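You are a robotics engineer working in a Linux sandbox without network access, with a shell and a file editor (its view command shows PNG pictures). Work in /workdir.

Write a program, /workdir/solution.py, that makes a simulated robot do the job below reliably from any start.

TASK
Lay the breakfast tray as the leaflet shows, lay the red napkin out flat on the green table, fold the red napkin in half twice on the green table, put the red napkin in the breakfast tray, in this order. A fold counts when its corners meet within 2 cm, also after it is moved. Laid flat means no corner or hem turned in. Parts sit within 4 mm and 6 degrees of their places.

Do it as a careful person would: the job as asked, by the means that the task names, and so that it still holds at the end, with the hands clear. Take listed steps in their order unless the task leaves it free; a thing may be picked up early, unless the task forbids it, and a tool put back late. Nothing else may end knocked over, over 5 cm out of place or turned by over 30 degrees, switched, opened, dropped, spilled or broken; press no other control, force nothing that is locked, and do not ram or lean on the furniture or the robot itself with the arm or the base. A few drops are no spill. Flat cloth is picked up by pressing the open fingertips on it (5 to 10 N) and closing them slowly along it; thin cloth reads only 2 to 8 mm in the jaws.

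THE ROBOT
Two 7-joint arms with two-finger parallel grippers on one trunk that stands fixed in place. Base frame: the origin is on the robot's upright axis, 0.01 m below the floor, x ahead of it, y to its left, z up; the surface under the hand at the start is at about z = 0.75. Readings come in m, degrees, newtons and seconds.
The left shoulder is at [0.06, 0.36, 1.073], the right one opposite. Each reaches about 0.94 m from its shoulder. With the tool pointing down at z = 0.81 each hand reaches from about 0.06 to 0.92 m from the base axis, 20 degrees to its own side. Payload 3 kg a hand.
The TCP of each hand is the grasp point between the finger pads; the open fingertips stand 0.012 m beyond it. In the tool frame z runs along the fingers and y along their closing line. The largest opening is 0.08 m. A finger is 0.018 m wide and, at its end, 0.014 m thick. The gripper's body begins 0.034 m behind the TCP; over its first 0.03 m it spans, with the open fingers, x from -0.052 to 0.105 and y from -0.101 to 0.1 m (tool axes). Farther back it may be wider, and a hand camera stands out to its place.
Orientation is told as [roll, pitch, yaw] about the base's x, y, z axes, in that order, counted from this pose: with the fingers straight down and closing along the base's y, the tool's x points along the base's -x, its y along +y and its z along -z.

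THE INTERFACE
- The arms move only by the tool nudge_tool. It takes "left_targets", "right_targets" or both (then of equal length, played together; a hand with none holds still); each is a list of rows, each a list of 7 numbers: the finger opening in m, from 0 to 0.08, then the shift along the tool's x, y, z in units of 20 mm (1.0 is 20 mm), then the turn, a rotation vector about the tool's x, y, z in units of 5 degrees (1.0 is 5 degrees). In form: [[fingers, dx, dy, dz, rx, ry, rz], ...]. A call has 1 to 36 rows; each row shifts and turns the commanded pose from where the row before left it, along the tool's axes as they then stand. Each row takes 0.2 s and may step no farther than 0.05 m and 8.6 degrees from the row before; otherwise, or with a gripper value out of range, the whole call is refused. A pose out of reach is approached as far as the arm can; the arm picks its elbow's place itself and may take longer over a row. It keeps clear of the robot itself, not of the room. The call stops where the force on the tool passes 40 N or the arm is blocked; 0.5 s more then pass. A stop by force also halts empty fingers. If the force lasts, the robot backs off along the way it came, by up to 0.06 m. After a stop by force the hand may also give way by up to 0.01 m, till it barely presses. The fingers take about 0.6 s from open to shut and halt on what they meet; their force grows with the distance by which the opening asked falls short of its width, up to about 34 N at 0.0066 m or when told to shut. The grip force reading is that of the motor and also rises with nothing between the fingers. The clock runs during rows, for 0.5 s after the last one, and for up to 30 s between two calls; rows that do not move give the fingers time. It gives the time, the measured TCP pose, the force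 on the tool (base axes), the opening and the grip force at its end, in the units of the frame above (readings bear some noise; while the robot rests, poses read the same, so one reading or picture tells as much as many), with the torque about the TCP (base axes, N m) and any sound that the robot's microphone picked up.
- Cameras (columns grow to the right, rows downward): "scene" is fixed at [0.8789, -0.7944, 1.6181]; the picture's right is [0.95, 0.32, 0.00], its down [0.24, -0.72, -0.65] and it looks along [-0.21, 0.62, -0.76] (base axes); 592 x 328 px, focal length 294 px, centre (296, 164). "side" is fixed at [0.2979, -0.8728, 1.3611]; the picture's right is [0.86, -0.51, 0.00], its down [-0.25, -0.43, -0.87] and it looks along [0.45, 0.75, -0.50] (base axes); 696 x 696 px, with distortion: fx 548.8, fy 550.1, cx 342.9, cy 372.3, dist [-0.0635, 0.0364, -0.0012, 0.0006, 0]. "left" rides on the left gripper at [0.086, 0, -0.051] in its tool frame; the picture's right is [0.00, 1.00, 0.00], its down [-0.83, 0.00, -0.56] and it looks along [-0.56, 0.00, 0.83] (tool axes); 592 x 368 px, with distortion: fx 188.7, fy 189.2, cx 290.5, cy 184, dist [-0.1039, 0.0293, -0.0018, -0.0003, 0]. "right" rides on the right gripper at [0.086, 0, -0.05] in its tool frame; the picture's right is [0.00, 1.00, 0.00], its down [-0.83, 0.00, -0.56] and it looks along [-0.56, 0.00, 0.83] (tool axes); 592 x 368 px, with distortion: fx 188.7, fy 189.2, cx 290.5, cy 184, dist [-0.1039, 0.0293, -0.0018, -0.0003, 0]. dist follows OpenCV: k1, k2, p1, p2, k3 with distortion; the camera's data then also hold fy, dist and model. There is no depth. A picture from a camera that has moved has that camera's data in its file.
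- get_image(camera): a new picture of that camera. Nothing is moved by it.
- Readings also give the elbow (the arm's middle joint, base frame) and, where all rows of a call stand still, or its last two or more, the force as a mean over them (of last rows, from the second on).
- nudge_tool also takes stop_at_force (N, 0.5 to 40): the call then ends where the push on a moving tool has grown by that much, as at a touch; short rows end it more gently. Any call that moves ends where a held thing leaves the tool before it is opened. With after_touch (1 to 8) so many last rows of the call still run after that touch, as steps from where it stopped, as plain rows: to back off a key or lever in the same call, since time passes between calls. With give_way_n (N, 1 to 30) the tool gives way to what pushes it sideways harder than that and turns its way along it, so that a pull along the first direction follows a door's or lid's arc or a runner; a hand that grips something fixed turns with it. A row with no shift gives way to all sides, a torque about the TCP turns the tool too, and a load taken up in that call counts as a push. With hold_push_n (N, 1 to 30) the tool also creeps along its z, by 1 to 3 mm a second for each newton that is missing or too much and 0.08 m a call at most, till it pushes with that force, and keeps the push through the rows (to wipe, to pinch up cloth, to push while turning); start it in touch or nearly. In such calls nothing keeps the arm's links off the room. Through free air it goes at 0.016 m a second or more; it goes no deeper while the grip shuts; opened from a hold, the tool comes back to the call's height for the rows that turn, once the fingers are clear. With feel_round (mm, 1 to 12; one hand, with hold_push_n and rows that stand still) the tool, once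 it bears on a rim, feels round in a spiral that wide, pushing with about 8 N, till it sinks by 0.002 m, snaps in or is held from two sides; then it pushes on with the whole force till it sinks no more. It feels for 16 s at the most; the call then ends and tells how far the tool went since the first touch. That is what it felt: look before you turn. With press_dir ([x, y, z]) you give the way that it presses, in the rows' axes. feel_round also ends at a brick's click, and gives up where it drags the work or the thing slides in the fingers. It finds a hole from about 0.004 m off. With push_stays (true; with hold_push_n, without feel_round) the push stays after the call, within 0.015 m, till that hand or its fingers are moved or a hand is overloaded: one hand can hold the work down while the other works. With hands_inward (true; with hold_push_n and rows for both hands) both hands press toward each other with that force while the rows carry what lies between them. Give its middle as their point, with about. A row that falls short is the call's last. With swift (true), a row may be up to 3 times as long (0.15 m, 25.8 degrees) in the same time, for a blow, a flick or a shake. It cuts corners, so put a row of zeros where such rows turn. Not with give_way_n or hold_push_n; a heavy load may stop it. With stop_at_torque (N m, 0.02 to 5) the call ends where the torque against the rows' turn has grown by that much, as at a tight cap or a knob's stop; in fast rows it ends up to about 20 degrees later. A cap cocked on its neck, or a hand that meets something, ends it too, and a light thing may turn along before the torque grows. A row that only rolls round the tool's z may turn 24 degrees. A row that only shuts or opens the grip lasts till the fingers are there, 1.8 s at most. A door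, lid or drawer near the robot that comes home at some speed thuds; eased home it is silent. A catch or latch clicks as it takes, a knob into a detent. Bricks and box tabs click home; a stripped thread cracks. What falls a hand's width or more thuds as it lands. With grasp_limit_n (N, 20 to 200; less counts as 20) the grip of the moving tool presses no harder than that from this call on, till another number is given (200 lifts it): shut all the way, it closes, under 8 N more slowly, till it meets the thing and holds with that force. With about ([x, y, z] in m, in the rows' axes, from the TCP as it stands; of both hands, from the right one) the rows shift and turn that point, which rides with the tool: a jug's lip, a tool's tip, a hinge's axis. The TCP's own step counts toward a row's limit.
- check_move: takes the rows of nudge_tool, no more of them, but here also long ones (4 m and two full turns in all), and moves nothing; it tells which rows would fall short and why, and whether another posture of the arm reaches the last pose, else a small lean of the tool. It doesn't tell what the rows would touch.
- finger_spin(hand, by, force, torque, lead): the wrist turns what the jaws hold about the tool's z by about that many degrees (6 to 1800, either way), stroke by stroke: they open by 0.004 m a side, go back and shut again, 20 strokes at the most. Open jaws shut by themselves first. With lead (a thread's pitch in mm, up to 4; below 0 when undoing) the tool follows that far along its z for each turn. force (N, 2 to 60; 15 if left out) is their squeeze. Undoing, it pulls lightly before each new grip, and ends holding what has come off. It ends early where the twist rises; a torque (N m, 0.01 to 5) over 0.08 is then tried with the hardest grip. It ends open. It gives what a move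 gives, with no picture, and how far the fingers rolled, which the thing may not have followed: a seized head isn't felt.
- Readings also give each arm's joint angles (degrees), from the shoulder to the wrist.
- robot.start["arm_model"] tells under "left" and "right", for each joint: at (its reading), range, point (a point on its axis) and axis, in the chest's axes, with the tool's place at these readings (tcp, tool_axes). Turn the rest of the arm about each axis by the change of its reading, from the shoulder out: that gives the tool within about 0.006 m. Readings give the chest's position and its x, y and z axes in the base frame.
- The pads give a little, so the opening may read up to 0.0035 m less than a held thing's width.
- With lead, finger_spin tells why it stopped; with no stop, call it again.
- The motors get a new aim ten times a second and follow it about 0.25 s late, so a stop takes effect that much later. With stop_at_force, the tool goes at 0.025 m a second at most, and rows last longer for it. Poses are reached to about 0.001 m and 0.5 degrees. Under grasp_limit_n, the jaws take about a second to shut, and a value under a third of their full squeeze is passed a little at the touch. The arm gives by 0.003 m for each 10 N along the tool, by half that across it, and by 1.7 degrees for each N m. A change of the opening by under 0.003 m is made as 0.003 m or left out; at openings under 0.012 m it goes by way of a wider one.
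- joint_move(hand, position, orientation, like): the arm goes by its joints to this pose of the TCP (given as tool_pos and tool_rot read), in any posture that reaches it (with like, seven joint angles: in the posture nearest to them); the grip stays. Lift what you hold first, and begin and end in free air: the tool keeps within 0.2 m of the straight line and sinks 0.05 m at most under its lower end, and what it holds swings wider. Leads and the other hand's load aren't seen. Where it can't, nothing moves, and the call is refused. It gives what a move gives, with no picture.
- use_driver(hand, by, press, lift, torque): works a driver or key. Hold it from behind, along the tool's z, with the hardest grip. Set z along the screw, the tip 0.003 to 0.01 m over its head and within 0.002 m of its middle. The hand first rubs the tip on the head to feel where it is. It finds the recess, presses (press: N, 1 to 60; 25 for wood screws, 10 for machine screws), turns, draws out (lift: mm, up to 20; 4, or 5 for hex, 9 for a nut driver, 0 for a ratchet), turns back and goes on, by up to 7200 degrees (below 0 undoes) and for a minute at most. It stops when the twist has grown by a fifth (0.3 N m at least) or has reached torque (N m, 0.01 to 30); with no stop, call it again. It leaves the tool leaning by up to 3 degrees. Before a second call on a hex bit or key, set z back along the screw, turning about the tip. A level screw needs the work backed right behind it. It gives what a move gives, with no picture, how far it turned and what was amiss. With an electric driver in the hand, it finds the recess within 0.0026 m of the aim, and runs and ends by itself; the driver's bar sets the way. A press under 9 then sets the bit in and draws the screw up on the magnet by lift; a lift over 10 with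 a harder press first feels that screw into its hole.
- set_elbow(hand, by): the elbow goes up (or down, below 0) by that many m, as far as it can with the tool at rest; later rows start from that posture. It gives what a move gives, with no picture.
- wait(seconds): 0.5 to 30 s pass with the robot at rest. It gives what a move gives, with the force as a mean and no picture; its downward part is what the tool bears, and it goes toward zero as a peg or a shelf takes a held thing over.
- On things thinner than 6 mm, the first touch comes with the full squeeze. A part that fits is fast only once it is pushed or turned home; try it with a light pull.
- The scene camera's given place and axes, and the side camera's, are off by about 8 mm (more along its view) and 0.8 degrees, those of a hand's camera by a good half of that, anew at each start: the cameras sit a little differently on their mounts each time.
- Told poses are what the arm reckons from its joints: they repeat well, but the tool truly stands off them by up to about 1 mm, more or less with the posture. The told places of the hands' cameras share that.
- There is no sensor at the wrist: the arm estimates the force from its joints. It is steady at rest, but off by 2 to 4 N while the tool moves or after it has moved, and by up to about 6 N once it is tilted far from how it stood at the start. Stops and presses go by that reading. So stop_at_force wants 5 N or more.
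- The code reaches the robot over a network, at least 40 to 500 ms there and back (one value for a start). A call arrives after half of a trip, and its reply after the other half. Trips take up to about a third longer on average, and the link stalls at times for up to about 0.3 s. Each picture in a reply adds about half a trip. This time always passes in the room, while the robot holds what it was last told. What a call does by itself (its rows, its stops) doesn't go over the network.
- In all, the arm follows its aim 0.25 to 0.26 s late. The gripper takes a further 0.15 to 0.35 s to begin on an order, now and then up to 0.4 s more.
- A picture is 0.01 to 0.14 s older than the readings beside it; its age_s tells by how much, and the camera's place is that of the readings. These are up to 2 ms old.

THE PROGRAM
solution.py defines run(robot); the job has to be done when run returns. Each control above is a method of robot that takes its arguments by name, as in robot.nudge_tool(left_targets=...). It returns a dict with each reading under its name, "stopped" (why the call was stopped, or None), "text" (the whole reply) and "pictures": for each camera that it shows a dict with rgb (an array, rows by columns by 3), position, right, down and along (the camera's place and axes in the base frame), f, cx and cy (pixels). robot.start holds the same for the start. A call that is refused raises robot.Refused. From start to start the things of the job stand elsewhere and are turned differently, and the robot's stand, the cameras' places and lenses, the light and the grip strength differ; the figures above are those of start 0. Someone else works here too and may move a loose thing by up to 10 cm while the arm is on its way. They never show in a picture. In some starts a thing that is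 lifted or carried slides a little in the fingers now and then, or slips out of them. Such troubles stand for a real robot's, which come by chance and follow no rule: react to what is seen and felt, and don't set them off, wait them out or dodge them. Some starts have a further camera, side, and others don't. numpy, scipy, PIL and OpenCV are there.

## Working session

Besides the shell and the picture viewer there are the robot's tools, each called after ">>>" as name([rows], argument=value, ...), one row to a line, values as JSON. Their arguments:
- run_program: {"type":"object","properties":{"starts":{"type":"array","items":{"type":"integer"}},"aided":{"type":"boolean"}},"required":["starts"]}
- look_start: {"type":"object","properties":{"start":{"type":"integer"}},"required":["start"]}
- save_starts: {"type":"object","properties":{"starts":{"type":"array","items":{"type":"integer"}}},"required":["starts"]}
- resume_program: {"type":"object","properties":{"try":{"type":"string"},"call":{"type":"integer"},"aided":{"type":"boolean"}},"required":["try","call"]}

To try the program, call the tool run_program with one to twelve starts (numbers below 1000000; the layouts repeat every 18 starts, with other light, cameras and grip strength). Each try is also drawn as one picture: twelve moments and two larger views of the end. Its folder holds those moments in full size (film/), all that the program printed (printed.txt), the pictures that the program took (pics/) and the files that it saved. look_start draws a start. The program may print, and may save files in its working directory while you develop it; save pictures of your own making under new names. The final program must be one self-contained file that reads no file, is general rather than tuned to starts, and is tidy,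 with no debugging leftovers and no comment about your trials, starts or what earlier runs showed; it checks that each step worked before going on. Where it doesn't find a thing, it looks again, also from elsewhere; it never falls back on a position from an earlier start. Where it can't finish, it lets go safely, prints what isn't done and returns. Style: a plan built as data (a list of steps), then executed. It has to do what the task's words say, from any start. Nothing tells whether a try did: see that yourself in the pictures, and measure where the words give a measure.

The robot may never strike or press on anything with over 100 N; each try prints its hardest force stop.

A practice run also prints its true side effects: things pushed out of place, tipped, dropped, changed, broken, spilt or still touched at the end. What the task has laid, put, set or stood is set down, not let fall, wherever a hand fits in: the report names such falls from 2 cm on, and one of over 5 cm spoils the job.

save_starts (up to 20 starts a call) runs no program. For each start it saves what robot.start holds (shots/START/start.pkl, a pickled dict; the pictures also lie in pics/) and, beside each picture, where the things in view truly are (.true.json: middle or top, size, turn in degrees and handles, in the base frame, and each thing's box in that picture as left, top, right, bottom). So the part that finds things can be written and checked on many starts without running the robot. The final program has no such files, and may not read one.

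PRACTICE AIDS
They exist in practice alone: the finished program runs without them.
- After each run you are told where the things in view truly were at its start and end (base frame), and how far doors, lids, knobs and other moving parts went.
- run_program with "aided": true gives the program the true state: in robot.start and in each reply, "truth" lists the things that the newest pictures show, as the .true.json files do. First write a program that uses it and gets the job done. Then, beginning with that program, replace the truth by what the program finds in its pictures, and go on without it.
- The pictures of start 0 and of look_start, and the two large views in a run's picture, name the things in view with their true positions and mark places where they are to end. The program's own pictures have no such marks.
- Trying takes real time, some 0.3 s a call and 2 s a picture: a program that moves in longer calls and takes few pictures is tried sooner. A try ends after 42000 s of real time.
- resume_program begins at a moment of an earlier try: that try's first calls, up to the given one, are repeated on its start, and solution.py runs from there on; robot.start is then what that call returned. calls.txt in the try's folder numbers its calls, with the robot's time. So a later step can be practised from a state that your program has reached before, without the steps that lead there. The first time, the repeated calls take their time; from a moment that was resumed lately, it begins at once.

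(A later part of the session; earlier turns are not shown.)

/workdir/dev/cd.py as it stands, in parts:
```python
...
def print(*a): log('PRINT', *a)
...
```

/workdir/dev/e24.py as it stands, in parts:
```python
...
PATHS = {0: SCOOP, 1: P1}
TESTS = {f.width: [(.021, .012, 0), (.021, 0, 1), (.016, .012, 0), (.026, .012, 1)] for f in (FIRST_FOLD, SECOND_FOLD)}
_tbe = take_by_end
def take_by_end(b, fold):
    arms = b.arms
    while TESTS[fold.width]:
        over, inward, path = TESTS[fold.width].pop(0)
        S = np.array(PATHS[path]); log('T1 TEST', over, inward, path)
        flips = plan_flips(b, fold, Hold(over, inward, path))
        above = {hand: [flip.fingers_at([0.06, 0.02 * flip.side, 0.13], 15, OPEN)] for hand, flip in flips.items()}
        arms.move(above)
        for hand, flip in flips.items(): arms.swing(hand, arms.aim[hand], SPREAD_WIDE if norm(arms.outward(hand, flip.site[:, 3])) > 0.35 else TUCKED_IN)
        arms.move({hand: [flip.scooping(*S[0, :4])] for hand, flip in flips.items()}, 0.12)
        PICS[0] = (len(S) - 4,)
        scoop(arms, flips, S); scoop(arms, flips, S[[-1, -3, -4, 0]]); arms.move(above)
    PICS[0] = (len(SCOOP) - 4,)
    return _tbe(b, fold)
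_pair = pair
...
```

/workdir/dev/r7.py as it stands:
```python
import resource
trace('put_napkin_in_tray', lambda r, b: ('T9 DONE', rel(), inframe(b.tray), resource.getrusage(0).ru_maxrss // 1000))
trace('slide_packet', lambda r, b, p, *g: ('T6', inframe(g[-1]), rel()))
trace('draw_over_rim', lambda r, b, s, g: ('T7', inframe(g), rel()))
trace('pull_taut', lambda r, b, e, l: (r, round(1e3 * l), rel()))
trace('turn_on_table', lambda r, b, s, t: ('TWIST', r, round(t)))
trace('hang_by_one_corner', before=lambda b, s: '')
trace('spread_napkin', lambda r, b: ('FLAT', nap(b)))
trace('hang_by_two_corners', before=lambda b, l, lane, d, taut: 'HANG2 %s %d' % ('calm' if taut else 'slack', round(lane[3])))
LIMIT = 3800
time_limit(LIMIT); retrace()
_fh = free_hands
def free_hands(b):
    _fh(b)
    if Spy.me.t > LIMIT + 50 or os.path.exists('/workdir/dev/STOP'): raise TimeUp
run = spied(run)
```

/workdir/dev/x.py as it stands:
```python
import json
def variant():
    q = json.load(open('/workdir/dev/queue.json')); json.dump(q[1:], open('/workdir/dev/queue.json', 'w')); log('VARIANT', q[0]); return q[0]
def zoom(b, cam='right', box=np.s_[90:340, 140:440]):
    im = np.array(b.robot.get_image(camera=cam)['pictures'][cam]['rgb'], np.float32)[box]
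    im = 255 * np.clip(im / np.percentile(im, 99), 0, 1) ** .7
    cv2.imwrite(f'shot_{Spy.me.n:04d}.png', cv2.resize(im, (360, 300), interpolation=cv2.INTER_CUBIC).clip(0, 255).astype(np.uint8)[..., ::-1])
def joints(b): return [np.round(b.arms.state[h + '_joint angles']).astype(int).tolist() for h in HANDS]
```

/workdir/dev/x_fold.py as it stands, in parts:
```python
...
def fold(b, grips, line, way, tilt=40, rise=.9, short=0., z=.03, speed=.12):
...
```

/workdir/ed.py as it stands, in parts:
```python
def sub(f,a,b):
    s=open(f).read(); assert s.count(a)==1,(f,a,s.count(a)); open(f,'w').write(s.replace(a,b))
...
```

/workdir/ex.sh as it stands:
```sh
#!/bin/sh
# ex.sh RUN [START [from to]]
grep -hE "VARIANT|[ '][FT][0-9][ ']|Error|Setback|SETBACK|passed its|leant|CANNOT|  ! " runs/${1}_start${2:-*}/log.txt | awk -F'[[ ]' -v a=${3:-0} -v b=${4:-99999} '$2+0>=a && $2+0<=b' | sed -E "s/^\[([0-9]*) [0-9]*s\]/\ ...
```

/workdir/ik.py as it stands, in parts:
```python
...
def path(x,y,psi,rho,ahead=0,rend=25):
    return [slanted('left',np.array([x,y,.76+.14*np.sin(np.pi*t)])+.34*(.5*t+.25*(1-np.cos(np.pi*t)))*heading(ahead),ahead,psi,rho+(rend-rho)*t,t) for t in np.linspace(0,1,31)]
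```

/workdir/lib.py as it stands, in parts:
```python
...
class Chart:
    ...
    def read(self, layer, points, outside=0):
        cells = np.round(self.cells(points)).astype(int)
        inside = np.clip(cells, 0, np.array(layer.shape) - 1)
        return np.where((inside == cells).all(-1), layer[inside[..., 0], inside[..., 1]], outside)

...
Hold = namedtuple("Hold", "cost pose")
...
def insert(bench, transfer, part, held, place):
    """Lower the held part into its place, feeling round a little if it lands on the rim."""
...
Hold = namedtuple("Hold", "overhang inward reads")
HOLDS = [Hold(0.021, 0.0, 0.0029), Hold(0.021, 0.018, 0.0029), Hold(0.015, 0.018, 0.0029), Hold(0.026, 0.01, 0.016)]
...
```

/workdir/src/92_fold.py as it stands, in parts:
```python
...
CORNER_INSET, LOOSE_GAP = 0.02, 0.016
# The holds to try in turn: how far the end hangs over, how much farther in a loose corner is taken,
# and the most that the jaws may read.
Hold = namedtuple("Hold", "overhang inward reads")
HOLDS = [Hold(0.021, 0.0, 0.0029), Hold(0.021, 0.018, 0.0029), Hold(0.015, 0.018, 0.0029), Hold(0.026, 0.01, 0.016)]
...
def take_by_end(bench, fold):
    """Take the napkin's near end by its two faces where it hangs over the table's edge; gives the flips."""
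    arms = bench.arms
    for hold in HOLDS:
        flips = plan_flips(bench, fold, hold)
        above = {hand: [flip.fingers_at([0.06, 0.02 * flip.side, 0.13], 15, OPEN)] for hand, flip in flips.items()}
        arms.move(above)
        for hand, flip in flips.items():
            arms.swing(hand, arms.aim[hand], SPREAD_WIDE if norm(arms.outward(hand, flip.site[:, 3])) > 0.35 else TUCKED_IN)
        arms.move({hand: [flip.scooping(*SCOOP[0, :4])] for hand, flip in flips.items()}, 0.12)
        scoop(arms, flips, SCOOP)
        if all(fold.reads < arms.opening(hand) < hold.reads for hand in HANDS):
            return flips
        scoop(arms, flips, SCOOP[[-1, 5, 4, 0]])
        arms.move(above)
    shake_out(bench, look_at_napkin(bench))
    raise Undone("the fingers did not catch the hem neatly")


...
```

```bash
cd /workdir; W=200 ./ex.sh 144 | grep -v "T0\|T1 \[" | sed -E 's/ +/ /g'
```

```text
9 T1 TEST 0.021 0.012 0
28 T1 lean [18 17] (0.021 0.012 0))
36 T2 4 r41 [[-20 -176 16] [-7 174 12] [341 189 0] [344 -180 0]] [79.8 80.0] 
41 T2 7 r26 [[4 -178 37] [-4 164 38] [341 189 0] [344 -180 0]] [12.3 1.8] ([[20 -3 14] [34 3 5]] [[31 12 16 158 -79 34 39] [25 12 19 158 -86 34 38]])
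45 T1 TEST 0.021 0 1
71 T1 lean [19 19] (0.021 0 1))
80 T2 5 r41 [[-16 -180 11] [-20 178 18] [346 190 0] [348 -179 0]] [80.0 79.4] 
83 T2 8 r26 [[3 -177 33] [0 169 38] [346 190 0] [348 -179 0]] [1.8 1.8] ([[13 0 15] [15 0 8]] [[29 12 17 159 -79 35 38] [24 12 18 160 -86 34 37]])
87 T1 TEST 0.016 0.012 0
113 T1 lean [17 17] (0.016 0.012 0))
121 T2 4 r41 [[-13 -180 11] [-17 178 9] [352 189 0] [351 -181 0]] [80.0 79.8] 
124 T2 7 r25 [[1 -178 31] [1 172 37] [352 189 0] [351 -181 0]] [1.8 1.8] ([[26 0 9] [28 -2 3]] [[31 12 16 158 -80 34 40] [25 12 18 159 -87 33 38]])
128 T1 TEST 0.026 0.012 1
154 T1 lean [18 19] (0.026 0.012 1))
163 T2 5 r41 [[-22 -175 13] [-15 172 27] [343 186 0] [341 -183 0]] [79.8 80.0] 
166 T2 8 r26 [[20 -175 32] [-1 156 41] [343 186 0] [341 -183 0]] [1.8 1.8] ([[11 0 19] [22 16 -3]] [[32 12 15 158 -78 34 38] [24 12 19 159 -85 34 38]])
196 T1 lean [19 19] (0.021 0.0 0.0029))
204 T2 4 r41 [[-17 -180 17] [-20 179 18] [347 190 0] [348 -179 0]] [79.8 80.0] 
207 T2 7 r26 [[1 -179 36] [-1 165 41] [347 190 0] [348 -179 0]] [1.8 1.8] ([[9 0 19] [20 0 10]] [[30 12 17 159 -78 35 38] [23 12 20 160 -86 35 37]])
211 T3 [[330 -175 27] [327 172 33] [361 195 0] [351 -179 0]] [1.8 1.8] [[346 187] [350 -176]] [[10 0 20] [21 0 9]] [[16 39 6 108 -31 45 -42] [15 42 10 103 -34 48 -44]]
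213 T4 [[348 -176 8] [364 183 1] [363 193 0] [351 -179 0]] [360 370 9 10 363 373])
216 T5 CHECK 1 True [184 378 183 372] 3 [3 3 3 2] [[362 194] [178 201] [168 -177] [351 -178]] [360 370 9 10 363 373]
216 T1 TEST 0.021 0.012 0
253 T1 lean [0 0] (0.021 0.012 0))
261 T2 4 r40 [[349 99 5] [-11 99 10] [-19 99 13] [351 102 0]] [80.0 79.8] 
264 T2 7 r25 [[349 99 5] [10 95 36] [-6 96 33] [351 102 0]] [2.1 2.1] ([[26 8 12] [-161 8 13]] [[-23 40 67 154 -108 53 48] [-29 47 70 155 -112 57 41]])
268 T1 TEST 0.021 0 1
294 T1 lean [1 1] (0.021 0 1))
303 T2 5 r40 [[349 91 4] [-11 94 6] [-19 95 8] [352 94 0]] [80.0 80.0] 
306 T2 8 r25 [[349 91 4] [4 89 30] [1 91 34] [352 94 0]] [2.1 2.1] ([[15 1 8] [-161 1 14]] [[-30 53 72 155 -111 65 43] [-31 48 70 156 -112 60 40]])
310 T1 TEST 0.016 0.012 0
336 T1 lean [0 0] (0.016 0.012 0))
344 T2 4 r39 [[355 95 2] [-7 99 5] [-15 100 7] [357 98 0]] [79.8 80.0] 
347 T2 7 r25 [[355 95 2] [6 96 28] [-2 97 29] [357 98 0]] [2.4 2.1] ([[28 2 6] [-161 1 7]] [[-30 53 72 154 -112 65 44] [-31 49 70 155 -114 59 40]])
351 T1 TEST 0.026 0.012 1
377 T1 lean [-1 0] (0.026 0.012 1))
386 T2 5 r40 [[345 95 2] [-17 98 11] [-25 98 14] [347 98 0]] [79.8 80.0] 
391 T2 8 r25 [[345 95 2] [6 95 37] [-5 94 37] [347 98 0]] [2.1 15.4] ([[28 5 15] [-159 -5 20]] [[-30 54 72 155 -113 65 43] [-30 49 70 155 -113 60 40]])
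421 T1 lean [1 1] (0.021 0.0 0.0029))
429 T2 4 r40 [[349 89 2] [-10 93 13] [-18 93 16] [351 91 0]] [80.0 79.8] 
432 T2 7 r24 [[349 89 2] [3 89 33] [1 90 36] [351 91 0]] [2.1 2.1] ([[15 1 12] [-160 1 17]] [[-30 53 72 155 -111 65 43] [-31 49 70 156 -112 60 40]])
436 T3 [[350 89 1] [325 87 23] [325 88 28] [351 91 0]] [2.1 2.1] [[352 89] [354 -92]] [[16 0 12] [-161 -3 16]] [[-29 73 66 101 -77 64 -22] [-25 71 63 98 -74 63 -27]]
438 T4 [[350 89 1] [344 89 8] [347 91 10] [352 92 0]] [9 10 3 4 11 11])
441 T5 CHECK 2 True [185 187 186 183] 1 [2 5 2 5] [[350 90] [165 89] [170 -97] [356 -93]] [10 10 3 4 12 12]
452 T6 [[-130 4 1] [-126 -1 9] [-129 0 11] [-133 3 0]] [10 11 3 4 12 12])
464 T7 [[-127 -3 30] [-119 -9 30] [-119 -9 32] [-134 -5 17]] [9 10 15 2 20 21])
472 T6 [[-129 1 7] [-121 -5 11] [-122 -4 12] [-133 0 6]] [11 10 5 2 14 13])
474 T5 CHECK 2 True [186 183 179 192] 3 [3 1 3 7] [[71 -370] [80 -556] [262 -550] [264 -371]] [11 10 5 2 14 13]
474 T9 CYCLE [11 10 5 2 14 13] [[-130 92 7] [-129 82 11] [-129 84 12] [-134 94 6]]
```

```bash
cd /workdir && cat > /tmp/e.py <<'E'
import sys; sys.path.insert(0,'/workdir')
from ed import *
D='dev/e24.py'
sub(D,'''_tbe = take_by_end
def take_by_end(b, fold):
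    arms = b.arms
    while TESTS[fold.width]:''','''_pf = plan_flips
def plan_flips(b, fold, hold):
    arms = b.arms
    while hold is HOLDS[1] and TESTS[fold.width]:''')
sub(D,'flips = plan_flips(b, fold, Hold(over','flips = _pf(b, fold, Hold(over')
sub(D,'return _tbe(b, fold)','return _pf(b, fold, hold)')
sub(D,'[(.021, .012, 0), (.021, 0, 1), (.016, .012, 0), (.026, .012, 1)]','[(.021, 0, 1), (.021, .018, 1), (.015, .012, 0)]')
E
python /tmp/e.py; sed -i 's/^LIMIT = 3800/LIMIT = 5000/' dev/r7.py; ./build.sh dev/debug.py dev/cd.py dev/x.py dev/ft.py dev/e24.py dev/r7.py; rm -rf src_old13; cp -r src src_old13
```

```text
(no output)
```

>>> run_program(starts=[110,112,114,115,117,118,120,122,123,125], aided=true)

```text
start 110: the program ran to its end; ended at 20 s after 23 calls; force stops 0; side effects: none; picture: runs/145_start110/film.png
truly, at the start (base frame, m): blue juice glass middle [0.755, 0.413, 0.78], turned 133.0 degrees; white egg cup middle [0.455, 0.335, 0.765], turned -88.0 degrees; small honey jar middle [0.609, 0.254, 0.762], turned -82.0 degrees; salt shaker middle [0.509, 0.405, 0.771], turned 140.0 degrees; white egg middle [0.595, 0.383, 0.759], turned 120.0 degrees; red napkin middle [0.642, 0.093, 0.761], its own corners [[0.568, 0.149, 0.748], [0.549, 0.065, 0.745], [0.634, 0.053, 0.764], [0.702, 0.159, 0.739]], 26% lying open; green table top [0.727, 0.054, 0.739], turned -80.0 degrees; breakfast tray top [0.6, -0.297, 0.745], turned -80.0 degrees; egg rest middle [0.411, 0.416, 0.746], turned -80.0 degrees
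truly, at the end (base frame, m): blue juice glass middle [0.755, 0.413, 0.78], turned 133.0 degrees; white egg cup middle [0.455, 0.335, 0.765], turned -88.0 degrees; small honey jar middle [0.609, 0.254, 0.762], turned -82.0 degrees; salt shaker middle [0.509, 0.405, 0.771], turned 140.0 degrees; white egg middle [0.595, 0.383, 0.759], turned 120.0 degrees; red napkin middle [0.642, 0.093, 0.761], its own corners [[0.568, 0.149, 0.748], [0.549, 0.065, 0.745], [0.634, 0.053, 0.764], [0.702, 0.159, 0.739]], 26% lying open; green table top [0.727, 0.054, 0.739], turned -80.0 degrees; breakfast tray top [0.6, -0.297, 0.745], turned -80.0 degrees; breakfast tray middle [0.633, -0.291, 0.748], turned -80.0 degrees; breakfast tray leaflet middle [0.958, -0.16, 0.872], turned -77.0 degrees; egg rest middle [0.411, 0.416, 0.746], turned -80.0 degrees
^^^^^^^^^^^^^^^^^^^
  File "solution.py", line 1119, in holds
    best[grasp] = Hold(cost, p)
                  ~~~~^^^^^^^^^
TypeError: Hold.__new__() missing 1 required positional argument: 'reads'

start 112: the program ran to its end; ended at 20 s after 23 calls; force stops 0; side effects: none; picture: runs/145_start112/film.png
truly, at the start (base frame, m): blue juice glass middle [0.539, 0.211, 0.779], turned -38.0 degrees; white egg cup middle [0.732, 0.215, 0.764], turned -128.0 degrees; small honey jar middle [0.532, 0.292, 0.761], turned -101.0 degrees; salt shaker middle [0.619, 0.324, 0.77], turned -69.0 degrees; white egg middle [0.762, 0.306, 0.758], turned -45.0 degrees; red napkin middle [0.632, -0.028, 0.759], its own corners [[0.583, 0.066, 0.738], [0.535, -0.026, 0.747], [0.603, -0.16, 0.738], [0.708, 0.006, 0.738]], 28% lying open; green table top [0.744, -0.025, 0.738], turned -96.0 degrees; breakfast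 tray top [0.527, -0.33, 0.744], turned -96.0 degrees; egg rest middle [0.538, 0.408, 0.745], turned -96.0 degrees; breakfast tray middle [0.561, -0.333, 0.747], turned -96.0 degrees; breakfast tray leaflet middle [0.937, -0.257, 0.87], turned -94.0 degrees
truly, at the end (base frame, m): blue juice glass middle [0.539, 0.211, 0.779], turned -38.0 degrees; white egg cup middle [0.732, 0.215, 0.764], turned -128.0 degrees; small honey jar middle [0.532, 0.292, 0.761], turned -101.0 degrees; salt shaker middle [0.619, 0.324, 0.77], turned -69.0 degrees; white egg middle [0.762, 0.306, 0.758], turned -45.0 degrees; red napkin middle [0.632, -0.028, 0.759], its own corners [[0.583, 0.066, 0.738], [0.535, -0.026, 0.747], [0.603, -0.16, 0.738], [0.708, 0.006, 0.738]], 28% lying open; green table top [0.744, -0.025, 0.738], turned -96.0 degrees; breakfast tray top [0.527, -0.33, 0.744], turned -96.0 degrees; breakfast tray middle [0.561, -0.333, 0.747], turned -96.0 degrees; breakfast tray leaflet middle [0.937, -0.257, 0.87], turned -94.0 degrees; egg rest middle [0.538, 0.408, 0.745], turned -96.0 degrees
^^^^^^^^^^^^^^^^^^^
  File "solution.py", line 1119, in holds
    best[grasp] = Hold(cost, p)
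                  ~~~~^^^^^^^^^
TypeError: Hold.__new__() missing 1 required positional argument: 'reads'

start 114: the program ran to its end; ended at 24 s after 23 calls; force stops 0; side effects: none; picture: runs/145_start114/film.png
truly, at the start (base frame, m): blue juice glass middle [0.812, -0.028, 0.773], turned 33.0 degrees; white egg cup middle [0.561, 0.148, 0.758], turned -75.0 degrees; small honey jar middle [0.54, 0.062, 0.755], turned -172.0 degrees; salt shaker middle [0.746, 0.219, 0.764], turned 164.0 degrees; white egg middle [0.477, 0.208, 0.752], turned 14.0 degrees; red napkin middle [0.666, -0.08, 0.755], its own corners [[0.629, 0.014, 0.732], [0.575, -0.072, 0.734], [0.631, -0.118, 0.783], [0.732, -0.069, 0.732]], 25% lying open; green table top [0.704, -0.141, 0.732], turned -100.0 degrees; breakfast tray top [0.468, -0.431, 0.738], turned -100.0 degrees; breakfast tray middle [0.502, -0.437, 0.741], turned -100.0 degrees; egg rest middle [0.526, 0.305, 0.739], turned -100.0 degrees
truly, at the end (base frame, m): blue juice glass middle [0.812, -0.028, 0.773], turned 33.0 degrees; white egg cup middle [0.561, 0.148, 0.758], turned -75.0 degrees; small honey jar middle [0.54, 0.062, 0.755], turned -172.0 degrees; salt shaker middle [0.746, 0.219, 0.764], turned 164.0 degrees; white egg middle [0.477, 0.208, 0.752], turned 14.0 degrees; red napkin middle [0.666, -0.08, 0.755], its own corners [[0.629, 0.014, 0.732], [0.575, -0.072, 0.734], [0.631, -0.118, 0.783], [0.732, -0.069, 0.732]], 25% lying open; green table top [0.704, -0.141, 0.732], turned -100.0 degrees; breakfast tray top [0.468, -0.431, 0.738], turned -100.0 degrees; breakfast tray middle [0.502, -0.437, 0.741], turned -100.0 degrees; breakfast tray leaflet middle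 [0.872, -0.393, 0.864], turned -99.0 degrees; egg rest middle [0.526, 0.305, 0.739], turned -100.0 degrees
^^^^^^^^^^^^^^^^^^^
  File "solution.py", line 1119, in holds
    best[grasp] = Hold(cost, p)
                  ~~~~^^^^^^^^^
TypeError: Hold.__new__() missing 1 required positional argument: 'reads'

start 115: the program ran to its end; ended at 21 s after 24 calls; force stops 0; side effects: none; picture: runs/145_start115/film.png
truly, at the start (base frame, m): blue juice glass middle [0.682, 0.247, 0.785], turned -34.0 degrees; white egg cup middle [0.599, 0.129, 0.77], turned 44.0 degrees; small honey jar middle [0.743, 0.007, 0.767], turned -94.0 degrees; salt shaker middle [0.455, 0.145, 0.776], turned -88.0 degrees; white egg middle [0.517, 0.248, 0.764], turned 46.0 degrees; red napkin middle [0.606, -0.141, 0.764], its own corners [[0.62, -0.041, 0.751], [0.515, -0.115, 0.749], [0.532, -0.257, 0.745], [0.705, -0.144, 0.745]], 31% lying open; green table top [0.658, -0.129, 0.744], turned -88.0 degrees; breakfast tray top [0.488, -0.461, 0.75], turned -88.0 degrees; breakfast tray leaflet middle [0.874, -0.34, 0.877], turned -84.0 degrees; breakfast tray middle [0.522, -0.46, 0.753], turned -88.0 degrees; egg rest middle [0.391, 0.27, 0.751], turned -88.0 degrees
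truly, at the end (base frame, m): blue juice glass middle [0.682, 0.247, 0.785], turned -34.0 degrees; white egg cup middle [0.599, 0.129, 0.77], turned 44.0 degrees; small honey jar middle [0.743, 0.007, 0.767], turned -94.0 degrees; salt shaker middle [0.455, 0.145, 0.776], turned -88.0 degrees; white egg middle [0.517, 0.248, 0.764], turned 46.0 degrees; red napkin middle [0.606, -0.141, 0.764], its own corners [[0.62, -0.041, 0.751], [0.515, -0.115, 0.749], [0.532, -0.257, 0.745], [0.705, -0.144, 0.745]], 31% lying open; green table top [0.658, -0.129, 0.744], turned -88.0 degrees; breakfast tray top [0.488, -0.461, 0.75], turned -88.0 degrees; breakfast tray middle [0.522, -0.46, 0.753], turned -88.0 degrees; breakfast tray leaflet middle [0.874, -0.34, 0.877], turned -84.0 degrees; egg rest middle [0.391, 0.27, 0.751], turned -88.0 degrees
^^^^^^^^^^^^^^^^^^^
  File "solution.py", line 1119, in holds
    best[grasp] = Hold(cost, p)
                  ~~~~^^^^^^^^^
TypeError: Hold.__new__() missing 1 required positional argument: 'reads'

start 117: the program ran to its end; ended at 22 s after 23 calls; force stops 0; side effects: none; picture: runs/145_start117/film.png
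truly, at the start (base frame, m): blue juice glass middle [0.584, 0.149, 0.777], turned -14.0 degrees; white egg cup middle [0.763, 0.372, 0.762], turned -86.0 degrees; small honey jar middle [0.684, 0.113, 0.759], turned 65.0 degrees; salt shaker middle [0.529, 0.282, 0.768], turned 170.0 degrees; white egg middle [0.365, 0.164, 0.756], turned 11.0 degrees; red napkin middle [0.54, -0.046, 0.756], its own corners [[0.482, 0.032, 0.737], [0.451, -0.057, 0.739], [0.503, -0.097, 0.745], [0.655, -0.046, 0.737]], 28% lying open; green table top [0.649, -0.058, 0.736], turned -86.0 degrees; breakfast tray top [0.489, -0.396, 0.742], turned -86.0 degrees; breakfast tray middle [0.523, -0.394, 0.745], turned -86.0 degrees; egg rest middle [0.369, 0.332, 0.743], turned -86.0 degrees; breakfast tray leaflet middle [0.883, -0.261, 0.869], turned -88.0 degrees
truly, at the end (base frame, m): blue juice glass middle [0.584, 0.149, 0.777], turned -14.0 degrees; white egg cup middle [0.763, 0.372, 0.762], turned -86.0 degrees; small honey jar middle [0.684, 0.113, 0.759], turned 65.0 degrees; salt shaker middle [0.529, 0.282, 0.768], turned 170.0 degrees; white egg middle [0.365, 0.164, 0.756], turned 11.0 degrees; red napkin middle [0.54, -0.046, 0.756], its own corners [[0.482, 0.032, 0.737], [0.451, -0.057, 0.739], [0.503, -0.097, 0.745], [0.655, -0.046, 0.737]], 28% lying open; green table top [0.649, -0.058, 0.736], turned -86.0 degrees; breakfast tray top [0.489, -0.396, 0.742], turned -86.0 degrees; breakfast tray middle [0.523, -0.394, 0.745], turned -86.0 degrees; breakfast tray leaflet middle [0.883, -0.261, 0.869], turned -88.0 degrees; egg rest middle [0.369, 0.332, 0.743], turned -86.0 degrees
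^^^^^^^^^^^^^^^^^^^
  File "solution.py", line 1119, in holds
    best[grasp] = Hold(cost, p)
                  ~~~~^^^^^^^^^
TypeError: Hold.__new__() missing 1 required positional argument: 'reads'

start 118: the program ran to its end; ended at 21 s after 23 calls; force stops 0; side effects: none; picture: runs/145_start118/film.png
truly, at the start (base frame, m): blue juice glass middle [0.904, 0.228, 0.776], turned -46.0 degrees; white egg cup middle [0.717, 0.255, 0.761], turned 55.0 degrees; small honey jar middle [0.636, 0.082, 0.758], turned -172.0 degrees; salt shaker middle [0.619, 0.24, 0.767], turned -148.0 degrees; white egg middle [0.886, 0.074, 0.755], turned 80.0 degrees; red napkin middle [0.723, -0.087, 0.757], its own corners [[0.654, -0.022, 0.736], [0.639, -0.139, 0.739], [0.712, -0.188, 0.747], [0.806, -0.005, 0.736]], 27% lying open; green table top [0.814, -0.098, 0.735], turned -91.0 degrees; breakfast tray top [0.622, -0.418, 0.741], turned -91.0 degrees; egg rest middle [0.574, 0.318, 0.742], turned -91.0 degrees; breakfast tray middle [0.656, -0.419, 0.744], turned -91.0 degrees
truly, at the end (base frame, m): blue juice glass middle [0.904, 0.228, 0.776], turned -46.0 degrees; white egg cup middle [0.717, 0.255, 0.761], turned 55.0 degrees; small honey jar middle [0.636, 0.082, 0.758], turned -172.0 degrees; salt shaker middle [0.619, 0.24, 0.767], turned -148.0 degrees; white egg middle [0.886, 0.074, 0.755], turned 80.0 degrees; red napkin middle [0.723, -0.087, 0.757], its own corners [[0.654, -0.022, 0.736], [0.639, -0.139, 0.739], [0.712, -0.188, 0.747], [0.806, -0.005, 0.736]], 27% lying open; green table top [0.814, -0.098, 0.735], turned -91.0 degrees; breakfast tray top [0.622, -0.418, 0.741], turned -91.0 degrees; breakfast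 tray middle [0.656, -0.419, 0.744], turned -91.0 degrees; breakfast tray leaflet middle [1.005, -0.268, 0.868], turned -90.0 degrees; egg rest middle [0.574, 0.318, 0.742], turned -91.0 degrees
^^^^^^^^^^^^^^^^^^^
  File "solution.py", line 1119, in holds
    best[grasp] = Hold(cost, p)
                  ~~~~^^^^^^^^^
TypeError: Hold.__new__() missing 1 required positional argument: 'reads'

start 120: the program ran to its end; ended at 22 s after 23 calls; force stops 0; side effects: none; picture: runs/145_start120/film.png
truly, at the start (base frame, m): blue juice glass middle [0.415, 0.173, 0.777], turned 135.0 degrees; white egg cup middle [0.519, 0.329, 0.762], turned 177.0 degrees; small honey jar middle [0.582, 0.159, 0.759], turned 178.0 degrees; salt shaker middle [0.357, 0.264, 0.768], turned 96.0 degrees; white egg middle [0.713, 0.264, 0.756], turned -61.0 degrees; red napkin middle [0.472, 0.002, 0.757], its own corners [[0.479, 0.105, 0.747], [0.388, 0.028, 0.74], [0.431, -0.035, 0.774], [0.567, 0.044, 0.742]], 24% lying open; green table top [0.615, -0.044, 0.736], turned -86.0 degrees; breakfast tray top [0.452, -0.38, 0.742], turned -86.0 degrees; breakfast tray leaflet middle [0.82, -0.263, 0.869], turned -85.0 degrees; egg rest middle [0.338, 0.349, 0.743], turned -86.0 degrees; breakfast tray middle [0.486, -0.378, 0.745], turned -86.0 degrees
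truly, at the end (base frame, m): blue juice glass middle [0.415, 0.173, 0.777], turned 135.0 degrees; white egg cup middle [0.519, 0.329, 0.762], turned 177.0 degrees; small honey jar middle [0.582, 0.159, 0.759], turned 178.0 degrees; salt shaker middle [0.357, 0.264, 0.768], turned 96.0 degrees; white egg middle [0.713, 0.264, 0.756], turned -61.0 degrees; red napkin middle [0.472, 0.002, 0.757], its own corners [[0.479, 0.105, 0.747], [0.388, 0.028, 0.74], [0.431, -0.035, 0.774], [0.567, 0.044, 0.742]], 24% lying open; green table top [0.615, -0.044, 0.736], turned -86.0 degrees; breakfast tray top [0.452, -0.38, 0.742], turned -86.0 degrees; breakfast tray middle [0.486, -0.378, 0.745], turned -86.0 degrees; breakfast tray leaflet middle [0.82, -0.263, 0.869], turned -85.0 degrees; egg rest middle [0.338, 0.349, 0.743], turned -86.0 degrees
^^^^^^^^^^^^^^^^^^^
  File "solution.py", line 1119, in holds
    best[grasp] = Hold(cost, p)
                  ~~~~^^^^^^^^^
TypeError: Hold.__new__() missing 1 required positional argument: 'reads'

start 122: the program ran to its end; ended at 23 s after 23 calls; force stops 0; side effects: none; picture: runs/145_start122/film.png
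truly, at the start (base frame, m): blue juice glass middle [0.846, 0.377, 0.785], turned 19.0 degrees; white egg cup middle [0.713, 0.344, 0.77], turned 113.0 degrees; small honey jar middle [0.514, 0.157, 0.767], turned 167.0 degrees; salt shaker middle [0.605, 0.303, 0.776], turned -51.0 degrees; white egg middle [0.73, 0.142, 0.764], turned -180.0 degrees; red napkin middle [0.695, -0.086, 0.765], its own corners [[0.651, 0.014, 0.745], [0.606, -0.091, 0.749], [0.661, -0.127, 0.782], [0.796, -0.088, 0.745]], 29% lying open; green table top [0.777, -0.071, 0.744], turned -88.0 degrees; breakfast tray top [0.603, -0.402, 0.75], turned -88.0 degrees; egg rest middle [0.514, 0.331, 0.751], turned -88.0 degrees; breakfast tray middle [0.637, -0.401, 0.753], turned -88.0 degrees; breakfast tray leaflet middle [1.016, -0.245, 0.877], turned -89.0 degrees
truly, at the end (base frame, m): blue juice glass middle [0.846, 0.377, 0.785], turned 19.0 degrees; white egg cup middle [0.713, 0.344, 0.77], turned 113.0 degrees; small honey jar middle [0.514, 0.157, 0.767], turned 167.0 degrees; salt shaker middle [0.605, 0.303, 0.776], turned -51.0 degrees; white egg middle [0.73, 0.142, 0.764], turned -180.0 degrees; red napkin middle [0.695, -0.086, 0.765], its own corners [[0.651, 0.014, 0.745], [0.606, -0.091, 0.749], [0.661, -0.127, 0.782], [0.796, -0.088, 0.745]], 29% lying open; green table top [0.777, -0.071, 0.744], turned -88.0 degrees; breakfast tray top [0.603, -0.402, 0.75], turned -88.0 degrees; breakfast tray middle [0.637, -0.401, 0.753], turned -88.0 degrees; breakfast tray leaflet middle [1.016, -0.245, 0.877], turned -89.0 degrees; egg rest middle [0.514, 0.331, 0.751], turned -88.0 degrees
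^^^^^^^^^^^^^^^^^^^
  File "solution.py", line 1119, in holds
    best[grasp] = Hold(cost, p)
                  ~~~~^^^^^^^^^
TypeError: Hold.__new__() missing 1 required positional argument: 'reads'

start 123: the program ran to its end; ended at 26 s after 23 calls; force stops 0; side effects: none; picture: runs/145_start123/film.png
truly, at the start (base frame, m): blue juice glass middle [0.49, 0.337, 0.787], turned -174.0 degrees; white egg cup middle [0.555, 0.174, 0.772], turned -148.0 degrees; small honey jar middle [0.376, 0.054, 0.769], turned -19.0 degrees; salt shaker middle [0.727, 0.175, 0.778], turned 178.0 degrees; white egg middle [0.378, 0.264, 0.782], turned -64.0 degrees; red napkin middle [0.498, -0.021, 0.767], its own corners [[0.467, 0.069, 0.746], [0.398, -0.027, 0.752], [0.472, -0.067, 0.771], [0.604, 0.018, 0.746]], 26% lying open; green table top [0.615, -0.088, 0.746], turned -96.0 degrees; breakfast tray top [0.401, -0.394, 0.752], turned -96.0 degrees; breakfast tray middle [0.435, -0.397, 0.755], turned -96.0 degrees; egg rest middle [0.378, 0.264, 0.753], turned -64.0 degrees; breakfast tray leaflet middle [0.826, -0.344, 0.878], turned -95.0 degrees
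truly, at the end (base frame, m): blue juice glass middle [0.49, 0.337, 0.787], turned -174.0 degrees; white egg cup middle [0.555, 0.174, 0.772], turned -148.0 degrees; small honey jar middle [0.376, 0.054, 0.769], turned -19.0 degrees; salt shaker middle [0.727, 0.175, 0.778], turned 178.0 degrees; white egg middle [0.378, 0.264, 0.782], turned -64.0 degrees; red napkin middle [0.498, -0.021, 0.767], its own corners [[0.467, 0.069, 0.746], [0.398, -0.027, 0.752], [0.472, -0.067, 0.771], [0.604, 0.018, 0.746]], 26% lying open; green table top [0.615, -0.088, 0.746], turned -96.0 degrees; breakfast tray top [0.401, -0.394, 0.752], turned -96.0 degrees; breakfast tray middle [0.435, -0.397, 0.755], turned -96.0 degrees; breakfast tray leaflet middle [0.826, -0.344, 0.878], turned -95.0 degrees; egg rest middle [0.378, 0.264, 0.753], turned -64.0 degrees
^^^^^^^^^^^^^^^^^^^
  File "solution.py", line 1119, in holds
    best[grasp] = Hold(cost, p)
                  ~~~~^^^^^^^^^
TypeError: Hold.__new__() missing 1 required positional argument: 'reads'

start 125: the program ran to its end; ended at 21 s after 23 calls; force stops 0; side effects: none; picture: runs/145_start125/film.png
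truly, at the start (base frame, m): blue juice glass middle [0.72, 0.231, 0.772], turned -173.0 degrees; white egg cup middle [0.795, 0.382, 0.757], turned -89.0 degrees; small honey jar middle [0.659, 0.448, 0.754], turned 91.0 degrees; salt shaker middle [0.518, 0.418, 0.763], turned 147.0 degrees; white egg middle [0.399, 0.325, 0.751], turned 119.0 degrees; red napkin middle [0.627, 0.045, 0.752], its own corners [[0.566, 0.141, 0.732], [0.538, 0.019, 0.739], [0.616, -0.046, 0.78], [0.687, 0.07, 0.732]], 29% lying open; green table top [0.757, 0.068, 0.732], turned -81.0 degrees; breakfast tray top [0.623, -0.28, 0.737], turned -81.0 degrees; egg rest middle [0.449, 0.437, 0.738], turned -81.0 degrees; breakfast tray middle [0.657, -0.275, 0.74], turned -81.0 degrees
truly, at the end (base frame, m): blue juice glass middle [0.72, 0.231, 0.772], turned -173.0 degrees; white egg cup middle [0.795, 0.382, 0.757], turned -89.0 degrees; small honey jar middle [0.659, 0.448, 0.754], turned 91.0 degrees; salt shaker middle [0.518, 0.418, 0.763], turned 147.0 degrees; white egg middle [0.399, 0.325, 0.751], turned 119.0 degrees; red napkin middle [0.627, 0.045, 0.752], its own corners [[0.566, 0.141, 0.732], [0.538, 0.019, 0.739], [0.616, -0.046, 0.78], [0.687, 0.07, 0.732]], 29% lying open; green table top [0.757, 0.068, 0.732], turned -81.0 degrees; breakfast tray top [0.623, -0.28, 0.737], turned -81.0 degrees; breakfast tray middle [0.657, -0.275, 0.74], turned -81.0 degrees; breakfast tray leaflet middle [0.981, -0.11, 0.864], turned -84.0 degrees; egg rest middle [0.449, 0.437, 0.738], turned -81.0 degrees
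^^^^^^^^^^^^^^^^^^^
  File "solution.py", line 1119, in holds
    best[grasp] = Hold(cost, p)
                  ~~~~^^^^^^^^^
TypeError: Hold.__new__() missing 1 required positional argument: 'reads'
```

```bash
cd /workdir && sed -i 's/\bHold(/Bite(/g; s/^Hold = namedtuple("Hold"/Bite = namedtuple("Bite"/; s/\bHOLDS\b/BITES/g; s/\bhold\.\(inward\|overhang\|reads\)/bite.\1/g; s/fold, hold)/fold, bite)/g; s/for hold in/for bite in/; s/while hold is/while bite is/; s/# The holds to try/# The bites to try/' src/92_fold.py dev/e24.py dev/e23.py && grep -n -i "hold\b" src/92_fold.py dev/e24.py; cat > lint.py <<'E'
"""duplicate, unused and undefined top-level names, long lines in src"""
import ast,glob,collections,builtins,re
s=''.join(open(f).read() for f in sorted(glob.glob('/workdir/src/*.py'))); t=ast.parse(s); names=[]
for n in t.body:
    if isinstance(n,(ast.FunctionDef,ast.ClassDef)): names.append(n.name)
    elif isinstance(n,ast.Assign): names+=[x.id for g in n.targets for x in ast.walk(g) if isinstance(x,ast.Name)]
    elif isinstance(n,(ast.Import,ast.ImportFrom)): names+=[a.asname or a.name for a in n.names]
meth=[m.name for n in t.body if isinstance(n,ast.ClassDef) for m in n.body if isinstance(m,ast.FunctionDef)]
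loads={x.id for x in ast.walk(t) if isinstance(x,ast.Name) and isinstance(x.ctx,ast.Load)}; attrs={x.attr for x in ast.walk(t) if isinstance(x,ast.Attribute) and isinstance(x.ctx,ast.Load)}
und=set()
for n in t.body:
    for f in ([n] if not isinstance(n,ast.ClassDef) else n.body):
        local={x.id for x in ast.walk(f) if isinstance(x,ast.Name) and not isinstance(x.ctx,ast.Load)}|{x.arg for x in ast.walk(f) if isinstance(x,ast.arg)}|{x.name for x in ast.walk(f) if isinstance(x,(ast.FunctionDef,ast.ExceptHandler))}
        used={x.id for x in ast.walk(f) if isinstance(x,ast.Name) and isinstance(x.ctx,ast.Load)}
        und|=used-local-set(names)-set(dir(builtins))-set(meth)
        if isinstance(f,ast.FunctionDef):
            idle=local-used-{'_',f.name,None,'self','eye'}
            if idle: print('idle in',f.name,idle)
for what,v in (('duplicate',[k for k,c in collections.Counter(names).items() if c>1]),('unused',[k for k in names+meth if k not in loads|attrs and k not in('run','__init__')]),('undefined',und),('long lines',sum(len(l)>120 for l in s.split('\n')))):
    if v: print(what,v)
E
echo 'python3 /workdir/lint.py' >> build.sh; ./build.sh dev/debug.py dev/cd.py dev/x.py dev/ft.py dev/e24.py dev/r7.py; rm -rf src_old13; cp -r src src_old13
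```

```text
long lines 3
```

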